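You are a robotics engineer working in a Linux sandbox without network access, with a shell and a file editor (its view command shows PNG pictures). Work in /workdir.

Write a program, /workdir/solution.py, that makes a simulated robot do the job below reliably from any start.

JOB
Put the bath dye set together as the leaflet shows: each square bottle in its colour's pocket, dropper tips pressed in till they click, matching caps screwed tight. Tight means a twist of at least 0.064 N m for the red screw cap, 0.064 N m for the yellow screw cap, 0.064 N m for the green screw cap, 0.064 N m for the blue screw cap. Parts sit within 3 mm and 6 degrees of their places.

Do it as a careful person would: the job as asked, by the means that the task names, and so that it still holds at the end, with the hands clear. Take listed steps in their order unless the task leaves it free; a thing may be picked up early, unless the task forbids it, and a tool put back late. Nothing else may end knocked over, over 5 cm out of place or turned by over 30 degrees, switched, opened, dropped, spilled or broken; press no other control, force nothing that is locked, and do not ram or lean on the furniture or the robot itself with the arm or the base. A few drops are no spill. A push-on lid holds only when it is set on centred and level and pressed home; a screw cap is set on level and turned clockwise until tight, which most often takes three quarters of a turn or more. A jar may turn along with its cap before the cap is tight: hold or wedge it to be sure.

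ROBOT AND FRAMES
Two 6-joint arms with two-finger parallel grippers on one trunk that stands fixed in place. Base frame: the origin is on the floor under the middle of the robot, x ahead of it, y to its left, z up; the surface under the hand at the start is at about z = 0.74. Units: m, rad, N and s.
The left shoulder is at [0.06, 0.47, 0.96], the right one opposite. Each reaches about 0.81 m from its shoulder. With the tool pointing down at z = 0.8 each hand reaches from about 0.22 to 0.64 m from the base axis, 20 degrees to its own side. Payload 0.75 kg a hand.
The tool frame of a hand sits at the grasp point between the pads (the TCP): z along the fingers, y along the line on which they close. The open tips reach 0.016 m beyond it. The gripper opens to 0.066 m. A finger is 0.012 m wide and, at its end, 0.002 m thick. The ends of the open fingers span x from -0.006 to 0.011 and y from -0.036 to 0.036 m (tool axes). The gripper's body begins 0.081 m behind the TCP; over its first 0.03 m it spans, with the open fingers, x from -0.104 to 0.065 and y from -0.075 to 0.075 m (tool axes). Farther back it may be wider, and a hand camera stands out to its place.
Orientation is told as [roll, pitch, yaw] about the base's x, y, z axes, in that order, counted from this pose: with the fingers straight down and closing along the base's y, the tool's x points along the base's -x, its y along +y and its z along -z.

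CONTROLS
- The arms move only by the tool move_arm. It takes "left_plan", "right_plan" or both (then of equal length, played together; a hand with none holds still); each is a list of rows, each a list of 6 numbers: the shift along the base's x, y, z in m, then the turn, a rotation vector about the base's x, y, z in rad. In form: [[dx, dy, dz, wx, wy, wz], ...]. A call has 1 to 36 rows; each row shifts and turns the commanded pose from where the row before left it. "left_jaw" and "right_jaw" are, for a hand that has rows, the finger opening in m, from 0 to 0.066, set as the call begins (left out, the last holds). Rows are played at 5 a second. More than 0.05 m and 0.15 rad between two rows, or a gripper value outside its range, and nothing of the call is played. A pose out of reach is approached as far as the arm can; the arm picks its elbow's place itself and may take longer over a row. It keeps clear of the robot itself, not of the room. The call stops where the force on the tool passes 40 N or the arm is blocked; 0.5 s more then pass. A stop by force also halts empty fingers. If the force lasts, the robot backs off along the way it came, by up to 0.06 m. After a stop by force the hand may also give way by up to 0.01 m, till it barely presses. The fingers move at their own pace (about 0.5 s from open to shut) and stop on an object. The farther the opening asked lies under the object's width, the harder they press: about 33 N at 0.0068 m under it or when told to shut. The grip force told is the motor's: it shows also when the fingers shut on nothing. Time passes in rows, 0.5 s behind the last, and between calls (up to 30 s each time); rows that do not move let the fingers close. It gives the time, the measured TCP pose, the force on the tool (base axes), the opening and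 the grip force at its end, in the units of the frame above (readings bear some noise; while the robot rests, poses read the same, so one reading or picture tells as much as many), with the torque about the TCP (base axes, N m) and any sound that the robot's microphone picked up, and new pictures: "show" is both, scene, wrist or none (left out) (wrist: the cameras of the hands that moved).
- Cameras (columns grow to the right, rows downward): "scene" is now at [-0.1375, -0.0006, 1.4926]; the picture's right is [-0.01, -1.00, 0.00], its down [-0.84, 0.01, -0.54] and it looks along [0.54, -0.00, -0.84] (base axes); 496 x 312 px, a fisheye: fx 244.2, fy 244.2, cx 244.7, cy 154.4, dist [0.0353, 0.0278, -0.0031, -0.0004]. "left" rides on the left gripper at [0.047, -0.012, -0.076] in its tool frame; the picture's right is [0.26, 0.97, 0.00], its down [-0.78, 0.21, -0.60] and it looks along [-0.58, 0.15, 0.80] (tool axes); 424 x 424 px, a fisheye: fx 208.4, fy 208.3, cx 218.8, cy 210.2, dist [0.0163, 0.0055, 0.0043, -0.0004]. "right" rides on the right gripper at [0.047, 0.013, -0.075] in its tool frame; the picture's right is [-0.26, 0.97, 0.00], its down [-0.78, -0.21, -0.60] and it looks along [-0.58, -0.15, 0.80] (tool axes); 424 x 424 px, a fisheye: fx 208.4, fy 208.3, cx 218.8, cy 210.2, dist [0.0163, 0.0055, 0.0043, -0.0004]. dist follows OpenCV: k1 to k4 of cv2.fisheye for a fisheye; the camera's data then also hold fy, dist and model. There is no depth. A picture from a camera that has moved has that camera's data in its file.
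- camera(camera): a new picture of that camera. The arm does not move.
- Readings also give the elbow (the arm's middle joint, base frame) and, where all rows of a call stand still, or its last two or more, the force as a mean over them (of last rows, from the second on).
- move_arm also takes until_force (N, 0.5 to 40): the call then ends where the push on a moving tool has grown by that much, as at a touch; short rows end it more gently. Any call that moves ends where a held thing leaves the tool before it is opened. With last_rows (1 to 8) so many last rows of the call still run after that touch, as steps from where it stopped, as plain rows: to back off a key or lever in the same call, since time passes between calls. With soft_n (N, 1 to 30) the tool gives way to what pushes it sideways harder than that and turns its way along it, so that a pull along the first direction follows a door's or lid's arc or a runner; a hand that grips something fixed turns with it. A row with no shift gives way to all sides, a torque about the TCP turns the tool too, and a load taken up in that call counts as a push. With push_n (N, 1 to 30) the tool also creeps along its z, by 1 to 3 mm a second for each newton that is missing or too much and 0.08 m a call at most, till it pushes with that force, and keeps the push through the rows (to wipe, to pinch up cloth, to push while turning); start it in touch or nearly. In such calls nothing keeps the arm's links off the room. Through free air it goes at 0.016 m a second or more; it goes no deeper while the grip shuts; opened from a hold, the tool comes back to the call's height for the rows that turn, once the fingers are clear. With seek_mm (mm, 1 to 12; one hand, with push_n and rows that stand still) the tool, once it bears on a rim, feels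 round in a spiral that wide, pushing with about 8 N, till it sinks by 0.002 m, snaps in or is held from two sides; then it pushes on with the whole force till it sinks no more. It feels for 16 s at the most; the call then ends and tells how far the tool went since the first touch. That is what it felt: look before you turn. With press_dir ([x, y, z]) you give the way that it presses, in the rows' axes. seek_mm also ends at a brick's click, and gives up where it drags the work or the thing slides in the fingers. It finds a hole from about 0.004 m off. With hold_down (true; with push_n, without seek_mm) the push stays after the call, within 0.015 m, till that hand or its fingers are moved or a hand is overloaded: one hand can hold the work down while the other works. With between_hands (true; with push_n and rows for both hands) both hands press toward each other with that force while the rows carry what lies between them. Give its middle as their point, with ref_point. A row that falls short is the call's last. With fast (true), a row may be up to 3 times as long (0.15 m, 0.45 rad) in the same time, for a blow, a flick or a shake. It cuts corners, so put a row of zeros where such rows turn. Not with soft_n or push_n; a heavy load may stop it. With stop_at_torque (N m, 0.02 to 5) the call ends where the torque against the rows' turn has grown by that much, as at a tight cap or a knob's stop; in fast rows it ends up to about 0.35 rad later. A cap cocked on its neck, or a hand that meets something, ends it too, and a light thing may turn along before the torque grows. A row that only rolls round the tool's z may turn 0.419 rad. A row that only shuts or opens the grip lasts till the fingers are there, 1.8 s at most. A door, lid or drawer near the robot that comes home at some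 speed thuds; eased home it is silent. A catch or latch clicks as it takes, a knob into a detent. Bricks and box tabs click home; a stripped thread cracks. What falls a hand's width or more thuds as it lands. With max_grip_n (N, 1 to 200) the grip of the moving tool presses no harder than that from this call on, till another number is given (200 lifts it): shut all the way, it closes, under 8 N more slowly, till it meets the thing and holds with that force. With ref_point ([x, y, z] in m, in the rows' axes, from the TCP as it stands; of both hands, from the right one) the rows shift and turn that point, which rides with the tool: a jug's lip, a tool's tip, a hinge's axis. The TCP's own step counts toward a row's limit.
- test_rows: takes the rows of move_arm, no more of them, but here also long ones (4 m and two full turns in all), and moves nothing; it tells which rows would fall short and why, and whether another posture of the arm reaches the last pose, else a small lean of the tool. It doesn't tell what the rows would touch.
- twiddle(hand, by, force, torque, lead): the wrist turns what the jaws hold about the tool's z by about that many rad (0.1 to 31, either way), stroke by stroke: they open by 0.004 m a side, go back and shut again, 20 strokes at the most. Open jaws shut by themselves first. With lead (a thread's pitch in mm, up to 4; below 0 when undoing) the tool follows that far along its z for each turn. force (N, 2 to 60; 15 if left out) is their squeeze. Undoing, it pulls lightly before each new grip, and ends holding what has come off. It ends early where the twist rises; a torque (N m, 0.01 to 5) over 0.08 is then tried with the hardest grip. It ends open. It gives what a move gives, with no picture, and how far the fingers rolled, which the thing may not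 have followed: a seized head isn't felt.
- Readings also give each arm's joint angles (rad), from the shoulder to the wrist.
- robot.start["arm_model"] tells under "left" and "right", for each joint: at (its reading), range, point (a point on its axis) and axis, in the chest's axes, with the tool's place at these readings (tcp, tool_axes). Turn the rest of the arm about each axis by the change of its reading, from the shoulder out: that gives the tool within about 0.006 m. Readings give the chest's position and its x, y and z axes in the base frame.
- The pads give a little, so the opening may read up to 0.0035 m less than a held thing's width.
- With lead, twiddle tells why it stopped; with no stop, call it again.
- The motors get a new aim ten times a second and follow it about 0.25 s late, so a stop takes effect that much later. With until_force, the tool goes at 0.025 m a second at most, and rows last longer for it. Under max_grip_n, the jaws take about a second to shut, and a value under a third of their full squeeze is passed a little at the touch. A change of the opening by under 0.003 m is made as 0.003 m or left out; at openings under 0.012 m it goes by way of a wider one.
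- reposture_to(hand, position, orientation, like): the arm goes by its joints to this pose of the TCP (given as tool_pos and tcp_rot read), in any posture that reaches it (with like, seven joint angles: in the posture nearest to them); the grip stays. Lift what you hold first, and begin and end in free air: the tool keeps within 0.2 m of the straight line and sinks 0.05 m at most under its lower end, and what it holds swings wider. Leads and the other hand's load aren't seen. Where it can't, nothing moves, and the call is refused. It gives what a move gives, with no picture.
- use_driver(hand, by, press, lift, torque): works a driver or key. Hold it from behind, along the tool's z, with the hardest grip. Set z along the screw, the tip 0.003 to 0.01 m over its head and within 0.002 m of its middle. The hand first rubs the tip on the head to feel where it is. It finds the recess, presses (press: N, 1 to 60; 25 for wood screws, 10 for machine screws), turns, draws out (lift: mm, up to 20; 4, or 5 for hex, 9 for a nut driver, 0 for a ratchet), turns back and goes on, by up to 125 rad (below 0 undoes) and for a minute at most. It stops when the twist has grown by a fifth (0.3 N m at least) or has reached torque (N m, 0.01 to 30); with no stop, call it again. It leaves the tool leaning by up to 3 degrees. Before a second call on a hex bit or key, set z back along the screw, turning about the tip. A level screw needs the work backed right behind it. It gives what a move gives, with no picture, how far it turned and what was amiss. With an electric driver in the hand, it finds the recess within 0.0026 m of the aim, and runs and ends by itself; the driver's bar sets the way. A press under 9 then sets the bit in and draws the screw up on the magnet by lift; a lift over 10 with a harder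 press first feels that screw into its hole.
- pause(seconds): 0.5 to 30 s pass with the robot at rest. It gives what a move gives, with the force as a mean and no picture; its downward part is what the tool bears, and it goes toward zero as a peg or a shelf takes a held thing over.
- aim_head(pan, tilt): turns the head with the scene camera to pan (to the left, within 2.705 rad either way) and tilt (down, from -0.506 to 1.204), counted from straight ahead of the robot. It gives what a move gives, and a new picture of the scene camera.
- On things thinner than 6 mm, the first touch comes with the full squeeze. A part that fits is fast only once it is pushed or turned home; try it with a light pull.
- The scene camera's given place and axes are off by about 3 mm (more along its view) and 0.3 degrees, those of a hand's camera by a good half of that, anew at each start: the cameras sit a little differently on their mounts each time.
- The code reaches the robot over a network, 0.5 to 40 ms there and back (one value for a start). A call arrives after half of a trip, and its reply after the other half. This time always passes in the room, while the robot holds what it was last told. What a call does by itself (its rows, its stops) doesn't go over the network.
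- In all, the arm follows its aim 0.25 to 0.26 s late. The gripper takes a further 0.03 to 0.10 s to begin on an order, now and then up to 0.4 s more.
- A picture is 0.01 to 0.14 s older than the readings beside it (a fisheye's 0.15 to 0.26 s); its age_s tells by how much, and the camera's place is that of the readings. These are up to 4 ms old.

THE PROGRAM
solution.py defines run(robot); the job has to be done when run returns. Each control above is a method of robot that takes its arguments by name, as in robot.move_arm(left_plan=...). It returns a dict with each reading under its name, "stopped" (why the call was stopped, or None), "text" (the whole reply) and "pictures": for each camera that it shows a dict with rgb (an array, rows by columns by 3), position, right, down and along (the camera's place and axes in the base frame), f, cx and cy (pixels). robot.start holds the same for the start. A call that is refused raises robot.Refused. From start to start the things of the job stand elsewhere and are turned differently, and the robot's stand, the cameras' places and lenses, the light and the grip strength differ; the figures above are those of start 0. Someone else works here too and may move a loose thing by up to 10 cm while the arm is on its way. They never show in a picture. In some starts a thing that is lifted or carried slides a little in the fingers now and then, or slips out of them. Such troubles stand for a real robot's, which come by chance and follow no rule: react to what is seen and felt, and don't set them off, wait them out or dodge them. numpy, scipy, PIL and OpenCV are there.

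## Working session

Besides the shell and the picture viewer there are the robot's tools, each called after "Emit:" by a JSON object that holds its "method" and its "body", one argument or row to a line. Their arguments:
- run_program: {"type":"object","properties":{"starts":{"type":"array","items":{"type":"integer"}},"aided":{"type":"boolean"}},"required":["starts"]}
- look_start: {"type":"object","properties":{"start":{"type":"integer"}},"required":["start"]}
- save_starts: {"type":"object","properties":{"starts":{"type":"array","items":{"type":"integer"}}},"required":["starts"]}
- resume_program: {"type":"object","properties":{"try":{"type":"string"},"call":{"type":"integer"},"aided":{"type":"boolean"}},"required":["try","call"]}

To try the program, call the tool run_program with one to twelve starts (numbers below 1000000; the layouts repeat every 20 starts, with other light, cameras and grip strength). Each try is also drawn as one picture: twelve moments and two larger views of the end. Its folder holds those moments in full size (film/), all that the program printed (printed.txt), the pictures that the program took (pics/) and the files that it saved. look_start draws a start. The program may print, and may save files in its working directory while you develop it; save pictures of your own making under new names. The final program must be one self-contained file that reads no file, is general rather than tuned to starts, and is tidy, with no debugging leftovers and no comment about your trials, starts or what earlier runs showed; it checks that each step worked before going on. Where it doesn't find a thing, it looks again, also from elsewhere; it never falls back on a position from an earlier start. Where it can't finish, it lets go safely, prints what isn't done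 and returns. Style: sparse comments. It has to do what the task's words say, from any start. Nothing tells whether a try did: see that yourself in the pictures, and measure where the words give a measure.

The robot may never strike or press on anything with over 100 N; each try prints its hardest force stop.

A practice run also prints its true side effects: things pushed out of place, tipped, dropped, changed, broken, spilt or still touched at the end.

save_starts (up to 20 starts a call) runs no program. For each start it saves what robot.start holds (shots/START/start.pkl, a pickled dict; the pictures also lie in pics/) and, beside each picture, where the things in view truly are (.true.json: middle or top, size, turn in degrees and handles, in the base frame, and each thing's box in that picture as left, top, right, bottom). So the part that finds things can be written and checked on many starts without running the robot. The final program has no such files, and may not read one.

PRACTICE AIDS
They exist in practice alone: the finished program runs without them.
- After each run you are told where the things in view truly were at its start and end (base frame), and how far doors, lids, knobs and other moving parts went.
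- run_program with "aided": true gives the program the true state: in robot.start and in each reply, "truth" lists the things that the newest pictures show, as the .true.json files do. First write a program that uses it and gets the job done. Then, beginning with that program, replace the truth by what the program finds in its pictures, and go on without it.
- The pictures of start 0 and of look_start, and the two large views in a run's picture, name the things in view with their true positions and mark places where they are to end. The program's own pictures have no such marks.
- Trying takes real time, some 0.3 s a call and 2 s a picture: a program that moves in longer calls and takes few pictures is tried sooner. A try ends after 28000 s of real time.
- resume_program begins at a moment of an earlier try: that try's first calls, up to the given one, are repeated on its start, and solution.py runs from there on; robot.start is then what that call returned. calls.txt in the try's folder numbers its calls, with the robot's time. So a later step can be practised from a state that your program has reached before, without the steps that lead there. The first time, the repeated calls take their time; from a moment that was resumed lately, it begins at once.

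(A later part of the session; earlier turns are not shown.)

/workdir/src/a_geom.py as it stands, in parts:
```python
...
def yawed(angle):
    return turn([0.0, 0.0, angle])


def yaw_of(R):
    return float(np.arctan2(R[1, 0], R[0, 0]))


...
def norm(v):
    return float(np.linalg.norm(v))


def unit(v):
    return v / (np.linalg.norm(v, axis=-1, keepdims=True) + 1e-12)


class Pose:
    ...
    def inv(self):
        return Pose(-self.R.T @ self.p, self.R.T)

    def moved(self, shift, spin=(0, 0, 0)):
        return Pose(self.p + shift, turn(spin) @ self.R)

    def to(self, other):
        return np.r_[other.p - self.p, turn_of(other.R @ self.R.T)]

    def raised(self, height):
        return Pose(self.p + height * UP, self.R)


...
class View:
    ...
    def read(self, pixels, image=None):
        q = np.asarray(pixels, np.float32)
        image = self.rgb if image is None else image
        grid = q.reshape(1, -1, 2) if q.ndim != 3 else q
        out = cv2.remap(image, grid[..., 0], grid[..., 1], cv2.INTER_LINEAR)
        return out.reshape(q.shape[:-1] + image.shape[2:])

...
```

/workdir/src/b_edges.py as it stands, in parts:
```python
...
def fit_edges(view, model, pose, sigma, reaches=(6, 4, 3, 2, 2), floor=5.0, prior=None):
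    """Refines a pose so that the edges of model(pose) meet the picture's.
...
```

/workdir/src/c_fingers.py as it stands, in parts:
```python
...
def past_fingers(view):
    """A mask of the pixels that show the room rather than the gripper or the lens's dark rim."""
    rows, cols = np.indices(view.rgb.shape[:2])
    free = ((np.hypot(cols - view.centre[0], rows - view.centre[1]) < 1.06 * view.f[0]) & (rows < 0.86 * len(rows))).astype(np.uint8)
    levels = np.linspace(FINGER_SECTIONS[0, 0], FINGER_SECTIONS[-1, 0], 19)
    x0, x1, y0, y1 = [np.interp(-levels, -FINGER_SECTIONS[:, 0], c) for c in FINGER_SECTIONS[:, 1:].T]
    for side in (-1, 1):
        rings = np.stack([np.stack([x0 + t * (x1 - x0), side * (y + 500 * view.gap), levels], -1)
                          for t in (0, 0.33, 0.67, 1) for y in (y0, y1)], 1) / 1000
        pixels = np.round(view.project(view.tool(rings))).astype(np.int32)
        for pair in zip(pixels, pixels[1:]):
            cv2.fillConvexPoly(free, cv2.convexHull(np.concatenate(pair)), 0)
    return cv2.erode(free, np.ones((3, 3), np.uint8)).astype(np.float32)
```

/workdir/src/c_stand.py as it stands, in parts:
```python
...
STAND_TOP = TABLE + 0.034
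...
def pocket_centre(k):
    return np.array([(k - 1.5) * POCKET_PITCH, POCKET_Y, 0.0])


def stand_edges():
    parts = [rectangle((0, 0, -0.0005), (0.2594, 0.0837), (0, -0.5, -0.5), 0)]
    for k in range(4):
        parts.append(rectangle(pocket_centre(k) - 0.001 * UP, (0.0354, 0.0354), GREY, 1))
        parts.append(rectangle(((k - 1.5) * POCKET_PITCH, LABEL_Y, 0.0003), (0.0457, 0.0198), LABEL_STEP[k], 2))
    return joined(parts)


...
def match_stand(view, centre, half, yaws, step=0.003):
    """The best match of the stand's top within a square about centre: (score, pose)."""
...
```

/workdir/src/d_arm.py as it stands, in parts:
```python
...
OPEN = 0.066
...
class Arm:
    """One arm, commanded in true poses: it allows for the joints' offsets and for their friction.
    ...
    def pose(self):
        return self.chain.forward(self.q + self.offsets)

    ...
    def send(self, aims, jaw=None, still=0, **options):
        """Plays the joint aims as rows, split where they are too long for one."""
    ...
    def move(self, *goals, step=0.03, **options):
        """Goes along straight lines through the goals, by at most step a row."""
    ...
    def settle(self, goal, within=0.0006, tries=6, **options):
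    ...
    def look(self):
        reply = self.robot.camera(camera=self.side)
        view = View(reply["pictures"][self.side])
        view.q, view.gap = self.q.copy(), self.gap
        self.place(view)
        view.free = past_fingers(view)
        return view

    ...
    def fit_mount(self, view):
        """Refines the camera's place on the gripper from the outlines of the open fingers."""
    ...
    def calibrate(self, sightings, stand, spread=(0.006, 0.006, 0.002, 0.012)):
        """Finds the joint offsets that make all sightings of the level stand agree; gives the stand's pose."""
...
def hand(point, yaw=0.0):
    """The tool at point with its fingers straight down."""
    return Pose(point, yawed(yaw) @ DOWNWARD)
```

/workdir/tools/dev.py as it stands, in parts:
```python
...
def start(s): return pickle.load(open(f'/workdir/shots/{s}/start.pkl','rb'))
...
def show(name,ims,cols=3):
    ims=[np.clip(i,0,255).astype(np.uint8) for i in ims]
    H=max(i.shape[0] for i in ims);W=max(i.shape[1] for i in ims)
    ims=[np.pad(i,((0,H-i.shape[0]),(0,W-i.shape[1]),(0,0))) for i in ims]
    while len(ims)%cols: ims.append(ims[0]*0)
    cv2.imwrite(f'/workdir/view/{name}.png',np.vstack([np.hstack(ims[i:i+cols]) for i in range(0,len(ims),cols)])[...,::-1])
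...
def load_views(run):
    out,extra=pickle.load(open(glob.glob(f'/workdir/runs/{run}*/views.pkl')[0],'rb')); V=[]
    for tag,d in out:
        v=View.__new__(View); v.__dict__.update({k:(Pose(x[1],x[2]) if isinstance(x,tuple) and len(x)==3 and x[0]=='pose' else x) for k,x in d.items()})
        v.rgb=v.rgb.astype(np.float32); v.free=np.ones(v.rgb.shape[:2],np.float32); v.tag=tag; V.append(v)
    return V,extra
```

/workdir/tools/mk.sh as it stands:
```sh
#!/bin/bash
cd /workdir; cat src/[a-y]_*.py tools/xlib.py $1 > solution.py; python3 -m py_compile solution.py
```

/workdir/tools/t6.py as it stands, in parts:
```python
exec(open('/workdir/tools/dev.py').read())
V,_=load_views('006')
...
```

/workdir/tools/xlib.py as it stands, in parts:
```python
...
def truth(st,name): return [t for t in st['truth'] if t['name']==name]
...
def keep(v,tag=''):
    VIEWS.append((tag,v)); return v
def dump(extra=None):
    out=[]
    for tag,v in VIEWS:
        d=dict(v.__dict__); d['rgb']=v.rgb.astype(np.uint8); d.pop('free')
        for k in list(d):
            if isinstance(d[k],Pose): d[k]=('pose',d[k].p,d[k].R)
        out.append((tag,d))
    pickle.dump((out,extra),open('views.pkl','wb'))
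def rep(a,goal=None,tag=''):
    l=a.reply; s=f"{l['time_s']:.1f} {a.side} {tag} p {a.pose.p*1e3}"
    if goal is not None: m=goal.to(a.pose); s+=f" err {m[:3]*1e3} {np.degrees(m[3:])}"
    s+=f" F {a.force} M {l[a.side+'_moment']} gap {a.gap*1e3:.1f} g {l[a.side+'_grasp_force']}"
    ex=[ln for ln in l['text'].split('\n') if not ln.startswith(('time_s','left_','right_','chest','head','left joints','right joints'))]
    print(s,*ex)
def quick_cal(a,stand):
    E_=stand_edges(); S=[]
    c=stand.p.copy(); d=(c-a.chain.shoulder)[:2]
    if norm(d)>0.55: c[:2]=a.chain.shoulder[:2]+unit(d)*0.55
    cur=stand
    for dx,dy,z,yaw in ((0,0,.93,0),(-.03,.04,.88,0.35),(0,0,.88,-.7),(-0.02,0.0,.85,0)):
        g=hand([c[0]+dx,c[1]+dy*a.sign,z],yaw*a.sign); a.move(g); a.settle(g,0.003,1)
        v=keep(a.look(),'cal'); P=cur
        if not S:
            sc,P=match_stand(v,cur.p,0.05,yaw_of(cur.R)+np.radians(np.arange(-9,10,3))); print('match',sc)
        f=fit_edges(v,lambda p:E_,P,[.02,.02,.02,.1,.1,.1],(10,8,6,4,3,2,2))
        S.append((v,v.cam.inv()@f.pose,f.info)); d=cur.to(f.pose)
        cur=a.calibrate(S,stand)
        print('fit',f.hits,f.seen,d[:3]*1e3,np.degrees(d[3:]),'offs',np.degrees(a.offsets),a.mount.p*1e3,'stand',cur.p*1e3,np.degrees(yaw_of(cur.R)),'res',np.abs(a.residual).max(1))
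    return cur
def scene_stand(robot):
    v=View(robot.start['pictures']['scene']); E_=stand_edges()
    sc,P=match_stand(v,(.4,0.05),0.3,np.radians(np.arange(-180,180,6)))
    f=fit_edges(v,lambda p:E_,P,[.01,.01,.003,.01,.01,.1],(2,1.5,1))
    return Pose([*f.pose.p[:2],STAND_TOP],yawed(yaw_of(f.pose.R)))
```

View /workdir/view/f.png

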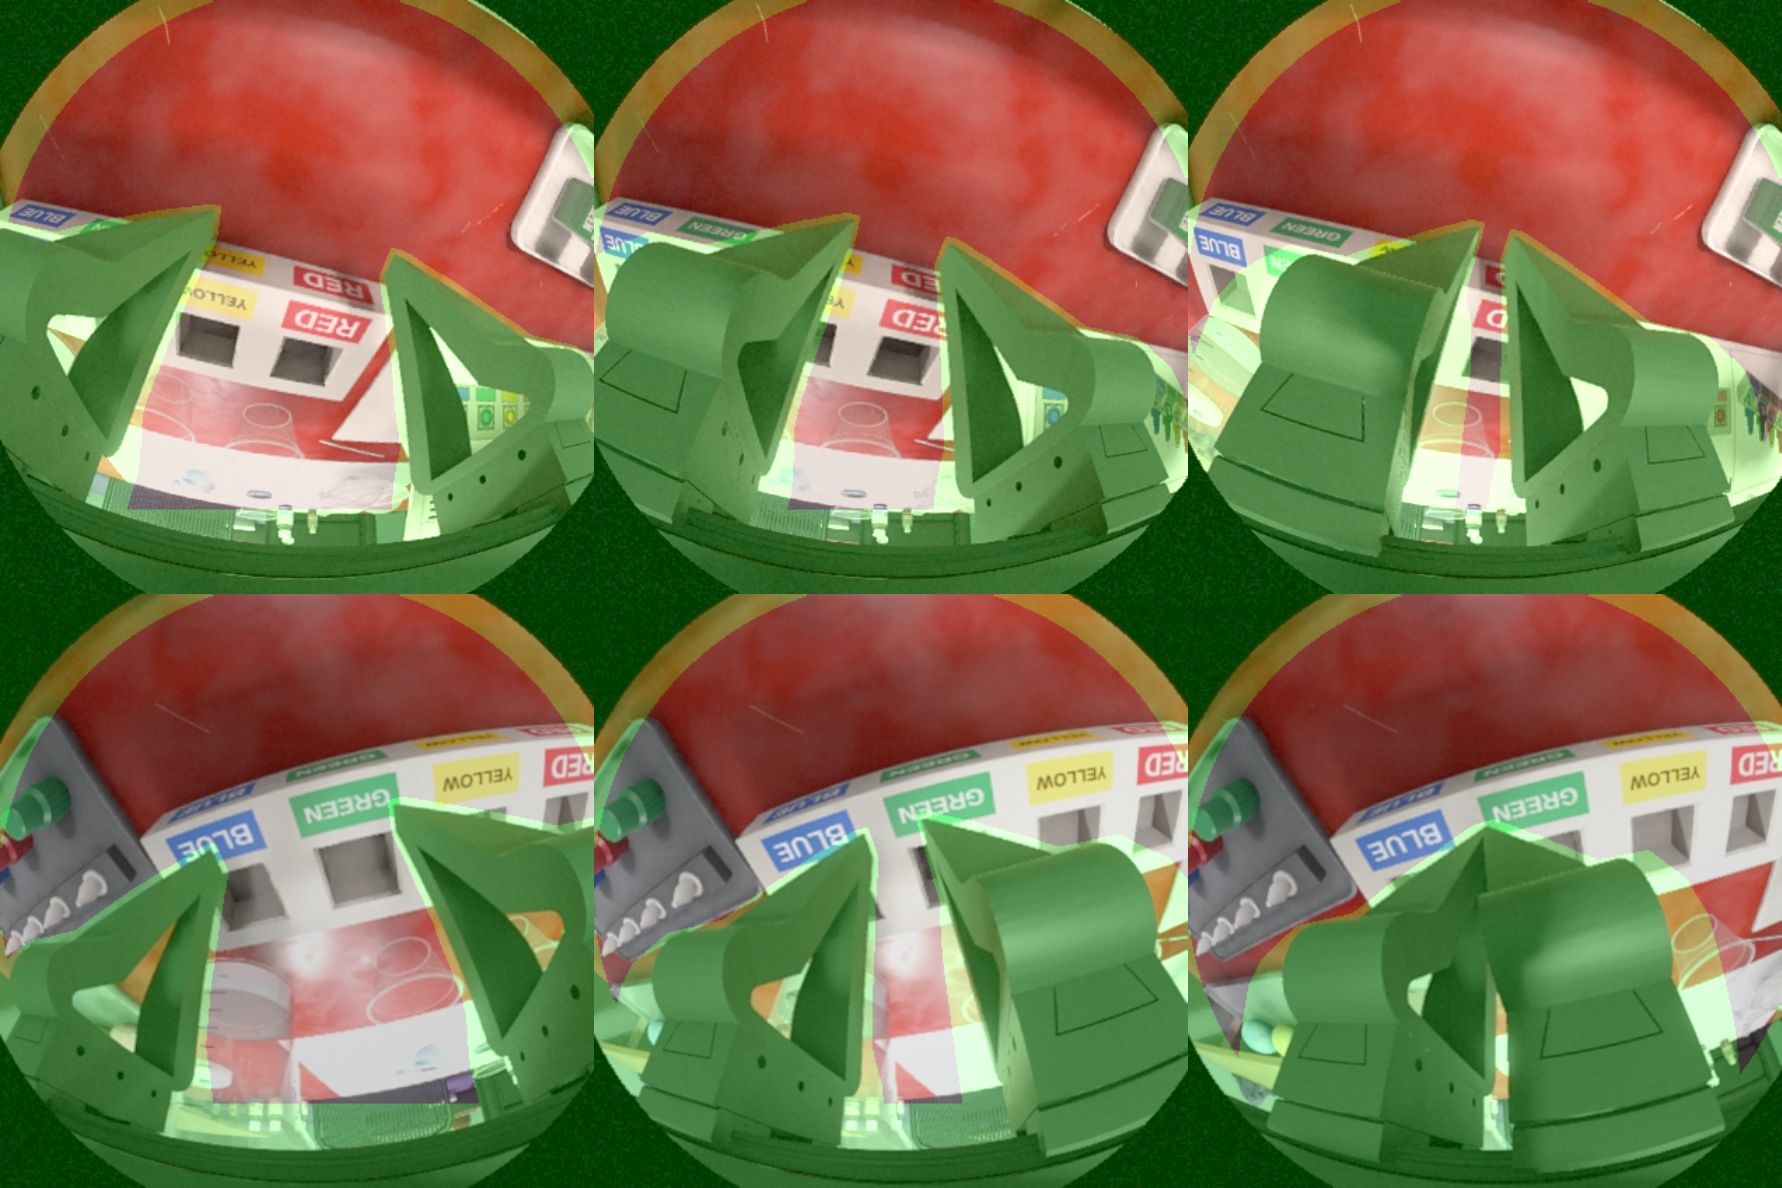

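```bash
cd /workdir && sed -i 's/< 1.06 \* view.f\[0\]/< 1.1 * view.f[0]/' src/c_fingers.py && python3 - <<'E'
s=open('/workdir/tools/xlib.py').read()
i=s.index('def quick_cal'); j=s.index('def scene_stand')
s=s[:i]+'''def true_stand(st):
    t=truth(st,'dye stand')[0]; return Pose([*t['centre'][:2],STAND_TOP],yawed(np.radians(t['yaw'])))
def quick_cal(a,stand,poses=((0,0,.93,0,0),(-.03,.04,.88,0.5,0),(0,0,.88,-.8,0),(-0.02,0.0,.86,0,0)),spread=(0.001,0.001,0.001,0.008)):
    E_=stand_edges(); S=[]
    c=stand.p.copy(); d=(c-a.chain.shoulder)[:2]
    if norm(d)>0.53: c[:2]=a.chain.shoulder[:2]+unit(d)*0.53
    cur=stand
    for dx,dy,z,yaw,pitch in poses:
        g=hand([c[0]+dx,c[1]+dy*a.sign,z],yaw*a.sign).moved([0,0,0],[0,pitch,0]); a.move(g,jaw=OPEN,still=1)
        v=keep(a.look(),'cal'); P=cur
        if not S:
            f=a.fit_mount(v); print('mount',a.mount.p*1e3,f.hits,f.seen)
            sc,P=match_stand(v,cur.p,0.05,yaw_of(cur.R)+np.radians(np.arange(-9,10,3))); print('match',sc)
        f=fit_edges(v,lambda p:E_,P,[.02,.02,.02,.1,.1,.1],(10,8,6,4,3,2,2))
        v.force=a.force; v.aim_q=a.aim_q.copy(); v.seen=v.cam.inv()@f.pose; v.info=f.info
        S.append((v,v.seen,f.info)); d=cur.to(f.pose)
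        cur=a.calibrate(S,stand,spread)
        print('fit',f.hits,f.seen,d[:3]*1e3,np.degrees(d[3:]),'offs',np.degrees(a.offsets),'stand',cur.p*1e3,np.degrees(yaw_of(cur.R)),'res',np.abs(a.residual).max(1))
    return cur
def state(arms): return {a.side:(a.offsets,a.mount.p,a.mount.R,a.slack,a.slack_cov,a.aim.p,a.aim.R,a.aim_q) for a in arms}
def tell(a,*names):
    for t in a.robot.camera(camera='scene')['truth']:
        if any(n in t['name'] for n in names): print('   truth',t['name'],t['centre'],t['yaw'],t['tilt'])
'''+s[j:]
open('/workdir/tools/xlib.py','w').write(s)
E
cat > tools/e4.py <<'E'
def run(robot):
    stand=true_stand(robot.start); T={t['name']:t for t in robot.start['truth']}
    L,R=Arm(robot,'left'),Arm(robot,'right')
    poses=((0,0,.93,0,0),(-.03,.04,.88,0.5,0),(0,0,.88,-.8,0),(-0.02,0.0,.86,0,0),(-0.02,0.0,.86,1.1,0),(0,0,.86,-1.3,0),(-0.04,0.06,.85,0,0),(0.01,-0.02,.85,0,0),(-0.03,0,.88,0,-0.35),(0.0,0,.88,0,0.25),(0.03,0.1,.9,-0.5,0),(-0.05,-0.06,.9,0.4,0),(0,0,.84,0,0),(0,0,.85,0,0),(0,0,.845,0,0))
    try:
        R.move(hand([0.3,-0.35,1.0])); cur=quick_cal(L,stand,poses)
        L.move(L.pose.raised(0.1),hand([0.25,0.3,0.98]))
        curR=quick_cal(R,stand,poses); R.move(R.pose.raised(0.1),hand([0.3,-0.3,0.95]))
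        a=L; b=np.array([0.222,0.261,0.0]); yaw=np.radians(-85+90)
        for d,z in (((0.03,0),.9),((0.047,0),.86),((0,-0.06),.86),((-0.03,0),.86),((0,0),.86)):
            g=hand([b[0]+d[0],b[1]+d[1],z],yaw); a.move(g,still=1); rep(a,g); keep(a.look(),'bottle')
        a.settle(g); g=g.raised(-0.03); a.move(g,jaw=0.052); keep(a.look(),'bottle'); g=g.raised(-0.03); a.move(g,step=0.01); a.settle(g,0.001,2); rep(a,g); keep(a.look(),'pre')
        a.send([],jaw=0,still=4); rep(a,g,'closed'); keep(a.look(),'held')
        g=g.raised(0.05); a.move(g,step=0.01); rep(a,g,'lifted'); keep(a.look(),'held'); tell(a,'red stock')
        p=cur(pocket_centre(0)); yaw=yaw_of(cur.R)+np.pi/2
        g=hand([p[0],p[1],0.85],yaw); a.move(g); a.settle(g); rep(a,g,'over'); keep(a.look(),'held'); tell(a,'red stock','stand')
        g=g.raised(-0.015); a.move(g,step=0.005); a.settle(g); rep(a,g,'near'); keep(a.look(),'held'); tell(a,'red stock','stand')
        for i in range(8):
            g=g.raised(-0.002); a.move(g,learn=False); rep(a,g,'down')
        keep(a.look(),'held'); tell(a,'red stock','stand')
    finally: dump((state([L,R])))
E
tools/mk.sh tools/e4.py
```

```text
(no output)
```

Emit:
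{"method": "run_program", "body": {
  "starts": [7],
  "aided": true
}}

```text
start 7: the program ran to its end; ended at 129 s after 116 calls; force stops 0; side effects: stock red is still touched; picture: runs/007_start7/film.png
truly, at the start (base frame, m): dye stand middle [0.331, -0.03, 0.757], turned -94.0 degrees; red stock bottle middle [0.222, 0.261, 0.782], turned -85.0 degrees; yellow stock bottle middle [0.217, 0.393, 0.782], turned -93.0 degrees; green stock bottle middle [0.225, 0.195, 0.782], turned -84.0 degrees; blue stock bottle middle [0.22, 0.327, 0.782], turned -90.0 degrees; dropper tip middle [0.334, -0.273, 0.764], turned -90.0 degrees; red screw cap middle [0.271, -0.327, 0.764], turned -90.0 degrees; dropper tip middle [0.334, -0.329, 0.764], turned -90.0 degrees; yellow screw cap middle [0.27, -0.447, 0.764], turned -90.0 degrees; dropper tip middle [0.334, -0.385, 0.764], turned -90.0 degrees; green screw cap middle [0.271, -0.267, 0.764], turned -90.0 degrees; dropper tip middle [0.333, -0.441, 0.764], turned -90.0 degrees; blue screw cap middle [0.271, -0.387, 0.764], turned -90.0 degrees; spare cup middle [0.465, -0.06, 0.763], turned -90.0 degrees; spare cup middle [0.48, 0.04, 0.763], turned -90.0 degrees; measuring jug middle [0.465, -0.225, 0.812], turned -90.0 degrees
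truly, at the end (base frame, m): dye stand middle [0.331, -0.03, 0.757], turned -94.0 degrees; red stock bottle middle [0.344, 0.063, 0.797], turned -93.0 degrees; yellow stock bottle middle [0.217, 0.393, 0.782], turned -93.0 degrees; green stock bottle middle [0.23, 0.186, 0.782], turned -114.0 degrees; blue stock bottle middle [0.22, 0.327, 0.782], turned -90.0 degrees; dropper tip middle [0.334, -0.273, 0.764], turned -90.0 degrees; red screw cap middle [0.271, -0.327, 0.764], turned -90.0 degrees; dropper tip middle [0.334, -0.329, 0.764], turned -90.0 degrees; yellow screw cap middle [0.27, -0.447, 0.764], turned -90.0 degrees; dropper tip middle [0.334, -0.385, 0.764], turned -90.0 degrees; green screw cap middle [0.271, -0.267, 0.764], turned -90.0 degrees; dropper tip middle [0.333, -0.441, 0.764], turned -90.0 degrees; blue screw cap middle [0.271, -0.387, 0.764], turned -90.0 degrees; spare cup middle [0.48, 0.04, 0.763], turned -90.0 degrees; spare cup middle [0.465, -0.06, 0.763], turned -90.0 degrees; cap tray middle [0.299, -0.357, 0.748], turned -90.0 degrees
p 66.0 g 0.0
96.8 left  p [190.57 260.91 865.33] err [-1.43 -0.09  5.33] [-0.36 -0.41  0.07] F [ 2.2 -5.5 -0.9] M [0.2, 0.04, -0.03] gap 66.0 g 0.1
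98.2 left  p [224.18 259.87 859.07] err [ 2.18 -1.13 -0.93] [-0.45  0.06  0.08] F [-2.3  3.6  1.1] M [0.18, 0.07, -0.03] gap 66.0 g 0.1
105.7 left  p [222.84 258.4  802.99] err [ 0.84 -2.6   2.99] [-0.17 -0.33 -0.19] F [ 0.1  0.4 -4.6] M [-0.12, -0.13, -0.02] gap 52.0 g 0.1
107.3 left closed p [222.34 257.6  803.39] err [ 0.34 -3.4   3.39] [-0.28 -0.34 -0.3 ] F [ 0.9 -1.7  0.4] M [0.03, 0.01, -0.03] gap 33.2 g 24.1
108.9 left lifted p [223.69 256.94 850.96] err [ 1.69 -4.06  0.96] [-0.59 -0.1  -0.29] F [-0.3 -0.5 -4.8] M [-0.11, -0.1, 0.05] gap 33.2 g 23.9
   truth red stock bottle [0.223, 0.258, 0.83] -85.0 0
117.1 left over p [344.52  59.85 852.98] err [ 0.32 -0.91  2.98] [-0.37 -0.23  0.13] F [-5.4  5.2 -1. ] M [-0.14, -0.05, 0.01] gap 33.2 g 23.5
   truth dye stand [0.331, -0.03, 0.757] -94.0 0
   truth red stock bottle [0.344, 0.061, 0.832] -93.0 0
123.0 left near p [345.69  59.87 836.37] err [ 1.49 -0.88  1.37] [-0.26 -0.26 -0.16] F [-0.2  0.2 -2.6] M [0.18, 0.06, -0.01] gap 33.2 g 24.2
   truth dye stand [0.331, -0.03, 0.757] -94.0 0
   truth red stock bottle [0.345, 0.061, 0.816] -93.0 0
123.8 left down p [342.79  61.16 831.77] err [-1.41  0.4  -1.23] [0.11 0.02 0.37] F [ 2.5 -1.4  3.6] M [0.14, 0.08, 0.0] gap 33.2 g 23.4
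124.6 left down p [344.91  60.76 829.99] err [ 0.71 -0.   -1.01] [-0.12  0.14  0.25] F [-5.8  5.7 -1. ] M [-0.16, -0.13, -0.02] gap 33.2 g 24.5
125.3 left down p [344.84  61.47 826.58] err [ 0.63  0.71 -2.42] [-0.36 -0.04 -0.25] F [ 4.7 -5.9  1. ] M [-0.03, -0.03, -0.05] gap 33.2 g 23.6
126.1 left down p [344.84  61.48 826.47] err [ 0.64  0.72 -0.53] [-0.36 -0.15 -0.25] F [-1.9  3.1 -1.2] M [-0.32, -0.14, -0.02] gap 33.2 g 24.3
126.8 left down p [345.04  61.37 825.58] err [0.83 0.62 0.58] [-0.24 -0.04 -0.25] F [-2.5  4.4  1.3] M [-0.15, -0.05, -0.02] gap 33.2 g 24.6
127.6 left down p [344.84  61.18 824.37] err [0.63 0.42 1.37] [-0.13 -0.05 -0.19] F [-0.8  2.3  2.2] M [0.05, 0.05, -0.02] gap 33.2 g 24.3
128.3 left down p [345.36  60.48 820.97] err [ 1.15 -0.27 -0.03] [-0.12 -0.05  0.28] F [-1.9  4.3  1. ] M [0.11, 0.11, -0.02] gap 33.2 g 23.5
129.1 left down p [344.88  61.5  817.46] err [ 0.68  0.74 -1.54] [-0.24 -0.28 -0.28] F [ 3.2 -4.3  2.4] M [-0.06, -0.1, -0.02] gap 33.2 g 24.1
   truth dye stand [0.331, -0.03, 0.757] -94.0 0
   truth red stock bottle [0.344, 0.063, 0.797] -93.0 0
```

```bash
cd /workdir && cat runs/007_start7/printed.txt | head -48; cat runs/007_start7/calls.txt | cut -c1-200 | sed -n 60,120p
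```

```text
mount [ 45.97 -12.34 -76.47] 110 112
match 0.6217707991600037
fit 464 495 [ 3.95 -0.15 -2.64] [ 0.48 -1.29  1.75] offs [-0.57 -0.28 -0.03  1.2   0.53 -2.37] stand [330.94 -30.11 773.98] -93.94328811644544 res [0.24]
fit 393 409 [ 0.53 -1.38  0.31] [ 0.13 -0.46  0.06] offs [-0.72 -0.66  0.76  1.4  -0.03 -2.62] stand [330.76 -29.8  773.67] -93.95481544586579 res [0.71 0.87]
fit 366 392 [ 0.92 -0.37  1.47] [-0.05 -0.12 -0.08] offs [-0.53 -0.52  0.67  1.2  -0.13 -2.06] stand [331.08 -30.6  773.39] -93.69851970929584 res [1.75 1.26 1.99]
fit 367 389 [-0.11  0.07  0.66] [-0.1  -0.31  0.06] offs [-0.56 -0.45  0.6   1.25 -0.07 -2.11] stand [331.07 -30.6  773.32] -93.69158665616251 res [2.09 1.1  1.84 1.06]
fit 345 383 [-0.06 -0.34  0.09] [-0.27 -0.1  -0.02] offs [-0.57 -0.43  0.58  1.27 -0.05 -2.12] stand [331.04 -30.56 773.16] -93.67937305917579 res [2.08 1.1  1.83 1.03 0.9 ]
fit 481 530 [ 0.41 -0.26  0.49] [-0.1  -0.01 -0.15] offs [-0.53 -0.38  0.54  1.22 -0.06 -2.  ] stand [331.13 -30.74 773.03] -93.65174914140968 res [2.34 1.23 1.51 0.79 0.81 1.13]
fit 293 316 [-0.61  0.41  0.91] [-0.05 -0.22  0.08] offs [-0.54 -0.31  0.36  1.24  0.12 -1.97] stand [331.11 -30.75 773.34] -93.59934383870201 res [2.45 1.49 1.52 0.56 0.96 1.22 1.59]
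fit 413 446 [ 0.63 -0.39 -0.06] [ 0.02 -0.17 -0.08] offs [-0.52 -0.24  0.25  1.24  0.16 -1.89] stand [331.27 -31.1  773.21] -93.55312826615268 res [2.41 1.36 1.19 0.58 0.81 0.85 1.7  1.64]
fit 453 497 [0.   0.59 0.6 ] [ 0.04 -0.21 -0.2 ] offs [-0.51 -0.21  0.24  1.23  0.12 -1.83] stand [331.32 -31.21 773.12] -93.52622050138237 res [2.59 1.47 1.15 0.61 0.97 0.88 1.63 1.51 1.34]
fit 364 401 [-0.38 -0.78  0.12] [-0.    0.29  0.09] offs [-0.49 -0.16  0.17  1.18  0.13 -1.78] stand [331.48 -31.52 773.12] -93.49738032655563 res [2.66 1.41 1.25 0.74 0.74 0.87 1.67 1.46 1.53 1.89]
fit 336 338 [-0.57  1.22 -0.11] [ 0.25  0.14 -0.06] offs [-0.5  -0.05  0.02  1.27  0.2  -1.6 ] stand [331.47 -31.71 772.83] -93.29441560256542 res [2.57 1.35 1.14 0.51 0.87 0.89 1.75 1.2  1.43 1.97 2.25]
fit 421 444 [-0.07 -0.77 -0.38] [-0.16 -0.45  0.09] offs [-0.5  -0.03 -0.08  1.27  0.31 -1.58] stand [331.46 -31.73 772.98] -93.26978562592537 res [2.55 1.31 1.09 0.49 0.73 0.77 1.7  1.17 1.58 1.67 2.28 1.84]
fit 375 405 [-0.08  0.08  0.09] [-0.05 -0.17 -0.1 ] offs [-0.51 -0.02 -0.08  1.28  0.32 -1.58] stand [331.45 -31.7  772.98] -93.27509497985595 res [2.57 1.34 1.1  0.5  0.75 0.79 1.67 1.2  1.54 1.7  2.23 1.83 0.42]
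fit 403 428 [ 0.07 -0.02  0.46] [ 0.05 -0.13  0.04] offs [-0.51 -0.01 -0.09  1.28  0.32 -1.58] stand [331.46 -31.73 772.97] -93.27458832261885 res [2.6  1.41 1.07 0.49 0.75 0.77 1.6  1.17 1.45 1.69 2.25 1.83 0.42 1.06]
fit 385 417 [-0.29  0.21 -0.65] [ 0.14 -0.03  0.01] offs [-0.51 -0.04 -0.08  1.29  0.33 -1.58] stand [331.42 -31.67 773.09] -93.26383307286086 res [2.58 1.34 1.14 0.49 0.78 0.85 1.68 1.27 1.52 1.79 2.16 1.86 0.41 1.21 1.6 ]
mount [ 49.27  14.43 -77.97] 108 112
match 0.713294267654419
fit 474 524 [-2.54 -2.77 -1.74] [-0.19  1.83  1.67] offs [ 0.67 -0.31  0.23 -1.17 -0.76  2.51] stand [331.23 -29.86 774.03] -93.9663416283049 res [0.72]
fit 468 496 [ 0.23 -1.67  0.46] [-0.09  0.17 -0.13] offs [ 0.71  0.03 -0.44 -1.24 -0.29  1.96] stand [331.62 -29.72 774.55] -93.4768038960968 res [1.34 1.22]
fit 400 437 [0.26 0.19 0.16] [-0.29  0.01  0.29] offs [ 0.71 -0.   -0.38 -1.23 -0.38  2.05] stand [331.77 -29.5  774.57] -93.46141006833322 res [1.39 1.57 0.91]
fit 398 423 [-0.48  0.04  0.47] [-0.29  0.11  0.02] offs [ 0.65  0.   -0.39 -1.14 -0.39  1.9 ] stand [331.83 -29.44 774.72] -93.406374489963 res [1.5  1.47 0.98 0.91]
fit 434 483 [-0.13  0.38  0.13] [-0.08  0.31 -0.11] offs [ 0.64 -0.02 -0.34 -1.13 -0.45  1.88] stand [331.87 -29.35 774.71] -93.42489434464227 res [1.42 1.74 1.12 0.82 0.83]
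fit 406 457 [ 0.66 -0.11 -0.05] [-0.2   0.17  0.22] offs [ 0.68 -0.06 -0.28 -1.18 -0.51  2.02] stand [331.88 -29.3  774.75] -93.46657485824826 res [1.6  1.84 0.72 1.23 0.87 1.68]
fit 365 384 [ 0.09 -0.36  0.11] [-0.09  0.12 -0.06] offs [ 0.68 -0.03 -0.37 -1.2  -0.45  1.92] stand [332.03 -29.17 774.88] -93.36378497569387 res [1.51 1.54 0.75 1.24 1.02 1.69 0.63]
fit 427 470 [ 0.33  0.4  -0.03] [-0.13  0.34  0.04] offs [ 0.7   0.02 -0.45 -1.23 -0.45  1.96] stand [332.25 -28.8  774.87] -93.37065646142744 res [1.32 1.63 0.72 1.4  1.03 1.55 0.63 1.03]
fit 473 525 [ 0.64 -0.9   0.65] [-0.27 -0.21  0.08] offs [ 0.74  0.04 -0.39 -1.28 -0.62  2.13] stand [332.4  -28.48 774.51] -93.46414165207523 res [2.01 1.52 0.63 1.76 1.35 1.28 0.76 1.38 1.89]
fit 395 428 [-0.84  0.16  0.33] [0.03 0.46 0.12] offs [ 0.75  0.03 -0.31 -1.33 -0.73  2.12] stand [332.45 -28.45 774.33] -93.42021429334007 res [2.14 1.62 0.85 1.52 1.06 1.57 0.93 1.34 1.66 2.31]
fit 419 431 [ 1.48 -0.87 -0.59] [-0.21  0.81  0.2 ] offs [ 0.69  0.02 -0.25 -1.22 -0.74  1.82] stand [332.36 -28.8  774.05] -93.19759147643623 res [2.43 1.19 0.66 1.67 1.31 1.42 0.71 1.42 2.3  2.57 2.9 ]
fit 352 371 [-0.57  0.65  0.35] [ 0.19 -0.15  0.02] offs [ 0.69  0.02 -0.27 -1.23 -0.7   1.81] stand [332.33 -28.85 774.12] -93.18988515291743 res [2.18 1.3  0.73 1.54 1.21 1.54 0.62 1.29 2.43 2.51 2.91 1.49]
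fit 405 445 [-0.3   0.22 -0.02] [0.07 0.07 0.21] offs [ 0.68  0.03 -0.28 -1.22 -0.69  1.79] stand [332.36 -28.83 774.07] -93.16561343370937 res [2.13 1.32 0.82 1.45 1.16 1.63 0.59 1.2  2.54 2.43 2.93 1.48 0.93]
fit 411 458 [-0.28 -0.02  0.36] [ 0.04  0.23 -0.01] offs [ 0.68  0.04 -0.3  -1.23 -0.69  1.78] stand [332.38 -28.81 774.09] -93.15785257853447 res [2.12 1.29 0.89 1.39 1.18 1.7  0.54 1.19 2.49 2.36 2.99 1.51 0.87 0.95]
fit 412 442 [-0.38 -0.51 -1.44] [-0.21  0.31  0.09] offs [ 0.68 -0.03 -0.25 -1.22 -0.68  1.8 ] stand [332.29 -28.94 774.35] -93.17183120377443 res [2.23 1.25 0.97 1.27 1.27 1.78 0.68 1.39 2.49 2.27 3.01 1.56 0.8  1.3  3.58]
92.3 left  p [252.45 262.39 904.33] err [0.45 1.39 4.33] [-0.02  0.43  0.35] F [ 0.3 -0.4  3.2] M [0.1, 0.14, 0.02] gap 66.0 g 0.0
93.5 left  p [264.72 261.3  858.68] err [-4.28  0.3  -1.32] [-0.41 -0.2   0.01] F [ 0.1 -1.8  2.8] M [0.1, 0.12, 0.0] gap 66.0 g 0.1
95.2 left  p [223.27 199.61 862.68] err [ 1.27 -1.39  2.68] [ 0.22 -0.37 -0.14] F [-2.   4.3  0.7] M [-0.17, -0.01, 0.0] gap 66.0 g 0.0
96.8 left  p [190.57 260.91 865.33] err [-1.43 -0.09  5.33] [-0.36 -0.41  0.07] F [ 2.2 -5.5 -0.9] M [0.2, 0.04, -0.03] gap 66.0 g 0.1
98.2 left  p [224.18 259.87 859.07] err [ 2.18 -1.13 -0.93] [-0.45  0.06  0.08] F [-2.3  3.6  1.1] M [0.18, 0.07, -0.03] gap 66.0 g 0.1
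105.7 left  p [222.84 258.4  802.99] err [ 0.84 -2.6   2.99] [-0.17 -0.33 -0.19] F [ 0.1  0.4 -4.6] M [-0.12, -0.13, -0.02] gap 52.0 g 0.1
107.3 left closed p [222.34 257.6  803.39] err [ 0.34 -3.4   3.39] [-0.28 -0.34 -0.3 ] F [ 0.9 -1.7  0.4] M [0.03, 0.01, -0.03] gap 33.2 g 24.1
108.9 left lifted p [223.69 256.94 850.96] err [ 1.69 -4.06  0.96] [-0.59 -0.1  -0.29] F [-0.3 -0.5 -4.8] M [-0.11, -0.1, 0.05] gap 33.2 g 23.9
   truth red stock bottle [0.223, 0.258, 0.83] -85.0 0
117.1 left over p [344.52  59.85 852.98] err [ 0.32 -0.91  2.98] [-0.37 -0.23  0.13] F [-5.4  5.2 -1. ] M [-0.14, -0.05, 0.01] gap 33.2 g 23.5
   truth dye stand [0.331, -0.03, 0.757] -94.0 0
   truth red stock bottle [0.344, 0.061, 0.832] -93.0 0
123.0 left near p [345.69  59.87 836.37] err [ 1.49 -0.88  1.37] [-0.26 -0.26 -0.16] F [-0.2  0.2 -2.6] M [0.18, 0.06, -0.01] gap 33.2 g 24.2
   truth dye stand [0.331, -0.03, 0.757] -94.0 0
60 84.5 s camera
61 86.4 s move_arm
62 86.4 s camera
63 90.6 s move_arm
64 92.3 s move_arm
65 92.4 s camera
66 93.5 s move_arm
67 93.6 s camera
68 95.2 s move_arm
69 95.2 s camera
70 96.8 s move_arm
71 96.8 s camera
72 98.2 s move_arm
73 98.2 s camera
74 99.2 s move_arm
75 99.9 s move_arm
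76 100.9 s move_arm
77 101.6 s move_arm
78 102.8 s move_arm
79 102.8 s camera
80 104.0 s move_arm
81 104.9 s move_arm
82 105.7 s move_arm
83 105.7 s camera
84 107.3 s move_arm
85 107.3 s camera
86 108.9 s move_arm
87 108.9 s camera
88 109.0 s camera
89 111.4 s move_arm
90 112.7 s move_arm
91 113.9 s move_arm
92 114.8 s move_arm
93 115.6 s move_arm
94 116.3 s move_arm
95 117.1 s move_arm
96 117.1 s camera
97 117.2 s camera
98 118.5 s move_arm
99 119.3 s move_arm
100 120.0 s move_arm
101 120.8 s move_arm
102 121.5 s move_arm
103 122.3 s move_arm
104 123.0 s move_arm
105 123.1 s camera
106 123.1 s camera
107 123.8 s move_arm
108 124.6 s move_arm
109 125.3 s move_arm
110 126.1 s move_arm
111 126.8 s move_arm
112 127.6 s move_arm
113 128.3 s move_arm
114 129.1 s move_arm
115 129.2 s camera
116 129.2 s camera
```

```bash
cd /workdir && cat > tools/sv.py <<'E'
exec(open('/workdir/tools/dev.py').read())
# sv.py run tags(comma|all) [start:stop] [half scale]
V,_=load_views(sys.argv[1]); tags=sys.argv[2].split(',')
V=[(i,v) for i,v in enumerate(V) if v.tag in tags or tags==['all']]
if len(sys.argv)>3: V=eval('V['+sys.argv[3]+']')
half,sc=(int(sys.argv[4]),float(sys.argv[5])) if len(sys.argv)>4 else (212,1.1)
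ims=[]
for i,v in V:
    c=(212,212) if half==212 else (220,175)
    im=v.rgb[max(0,c[1]-half):c[1]+half,c[0]-half:c[0]+half][::-1,::-1]
    im=np.clip(cv2.resize(im,None,fx=sc,fy=sc,interpolation=cv2.INTER_CUBIC),0,255).astype(np.uint8); cv2.putText(im,f'{i} {v.tag}',(4,16),0,0.55,(255,255,0),2); ims.append(im)
show('f',ims,max(1,int(1900//ims[0].shape[1])))
E
python3 tools/sv.py 007 bottle,pre,held
```

```text
(no output)
```

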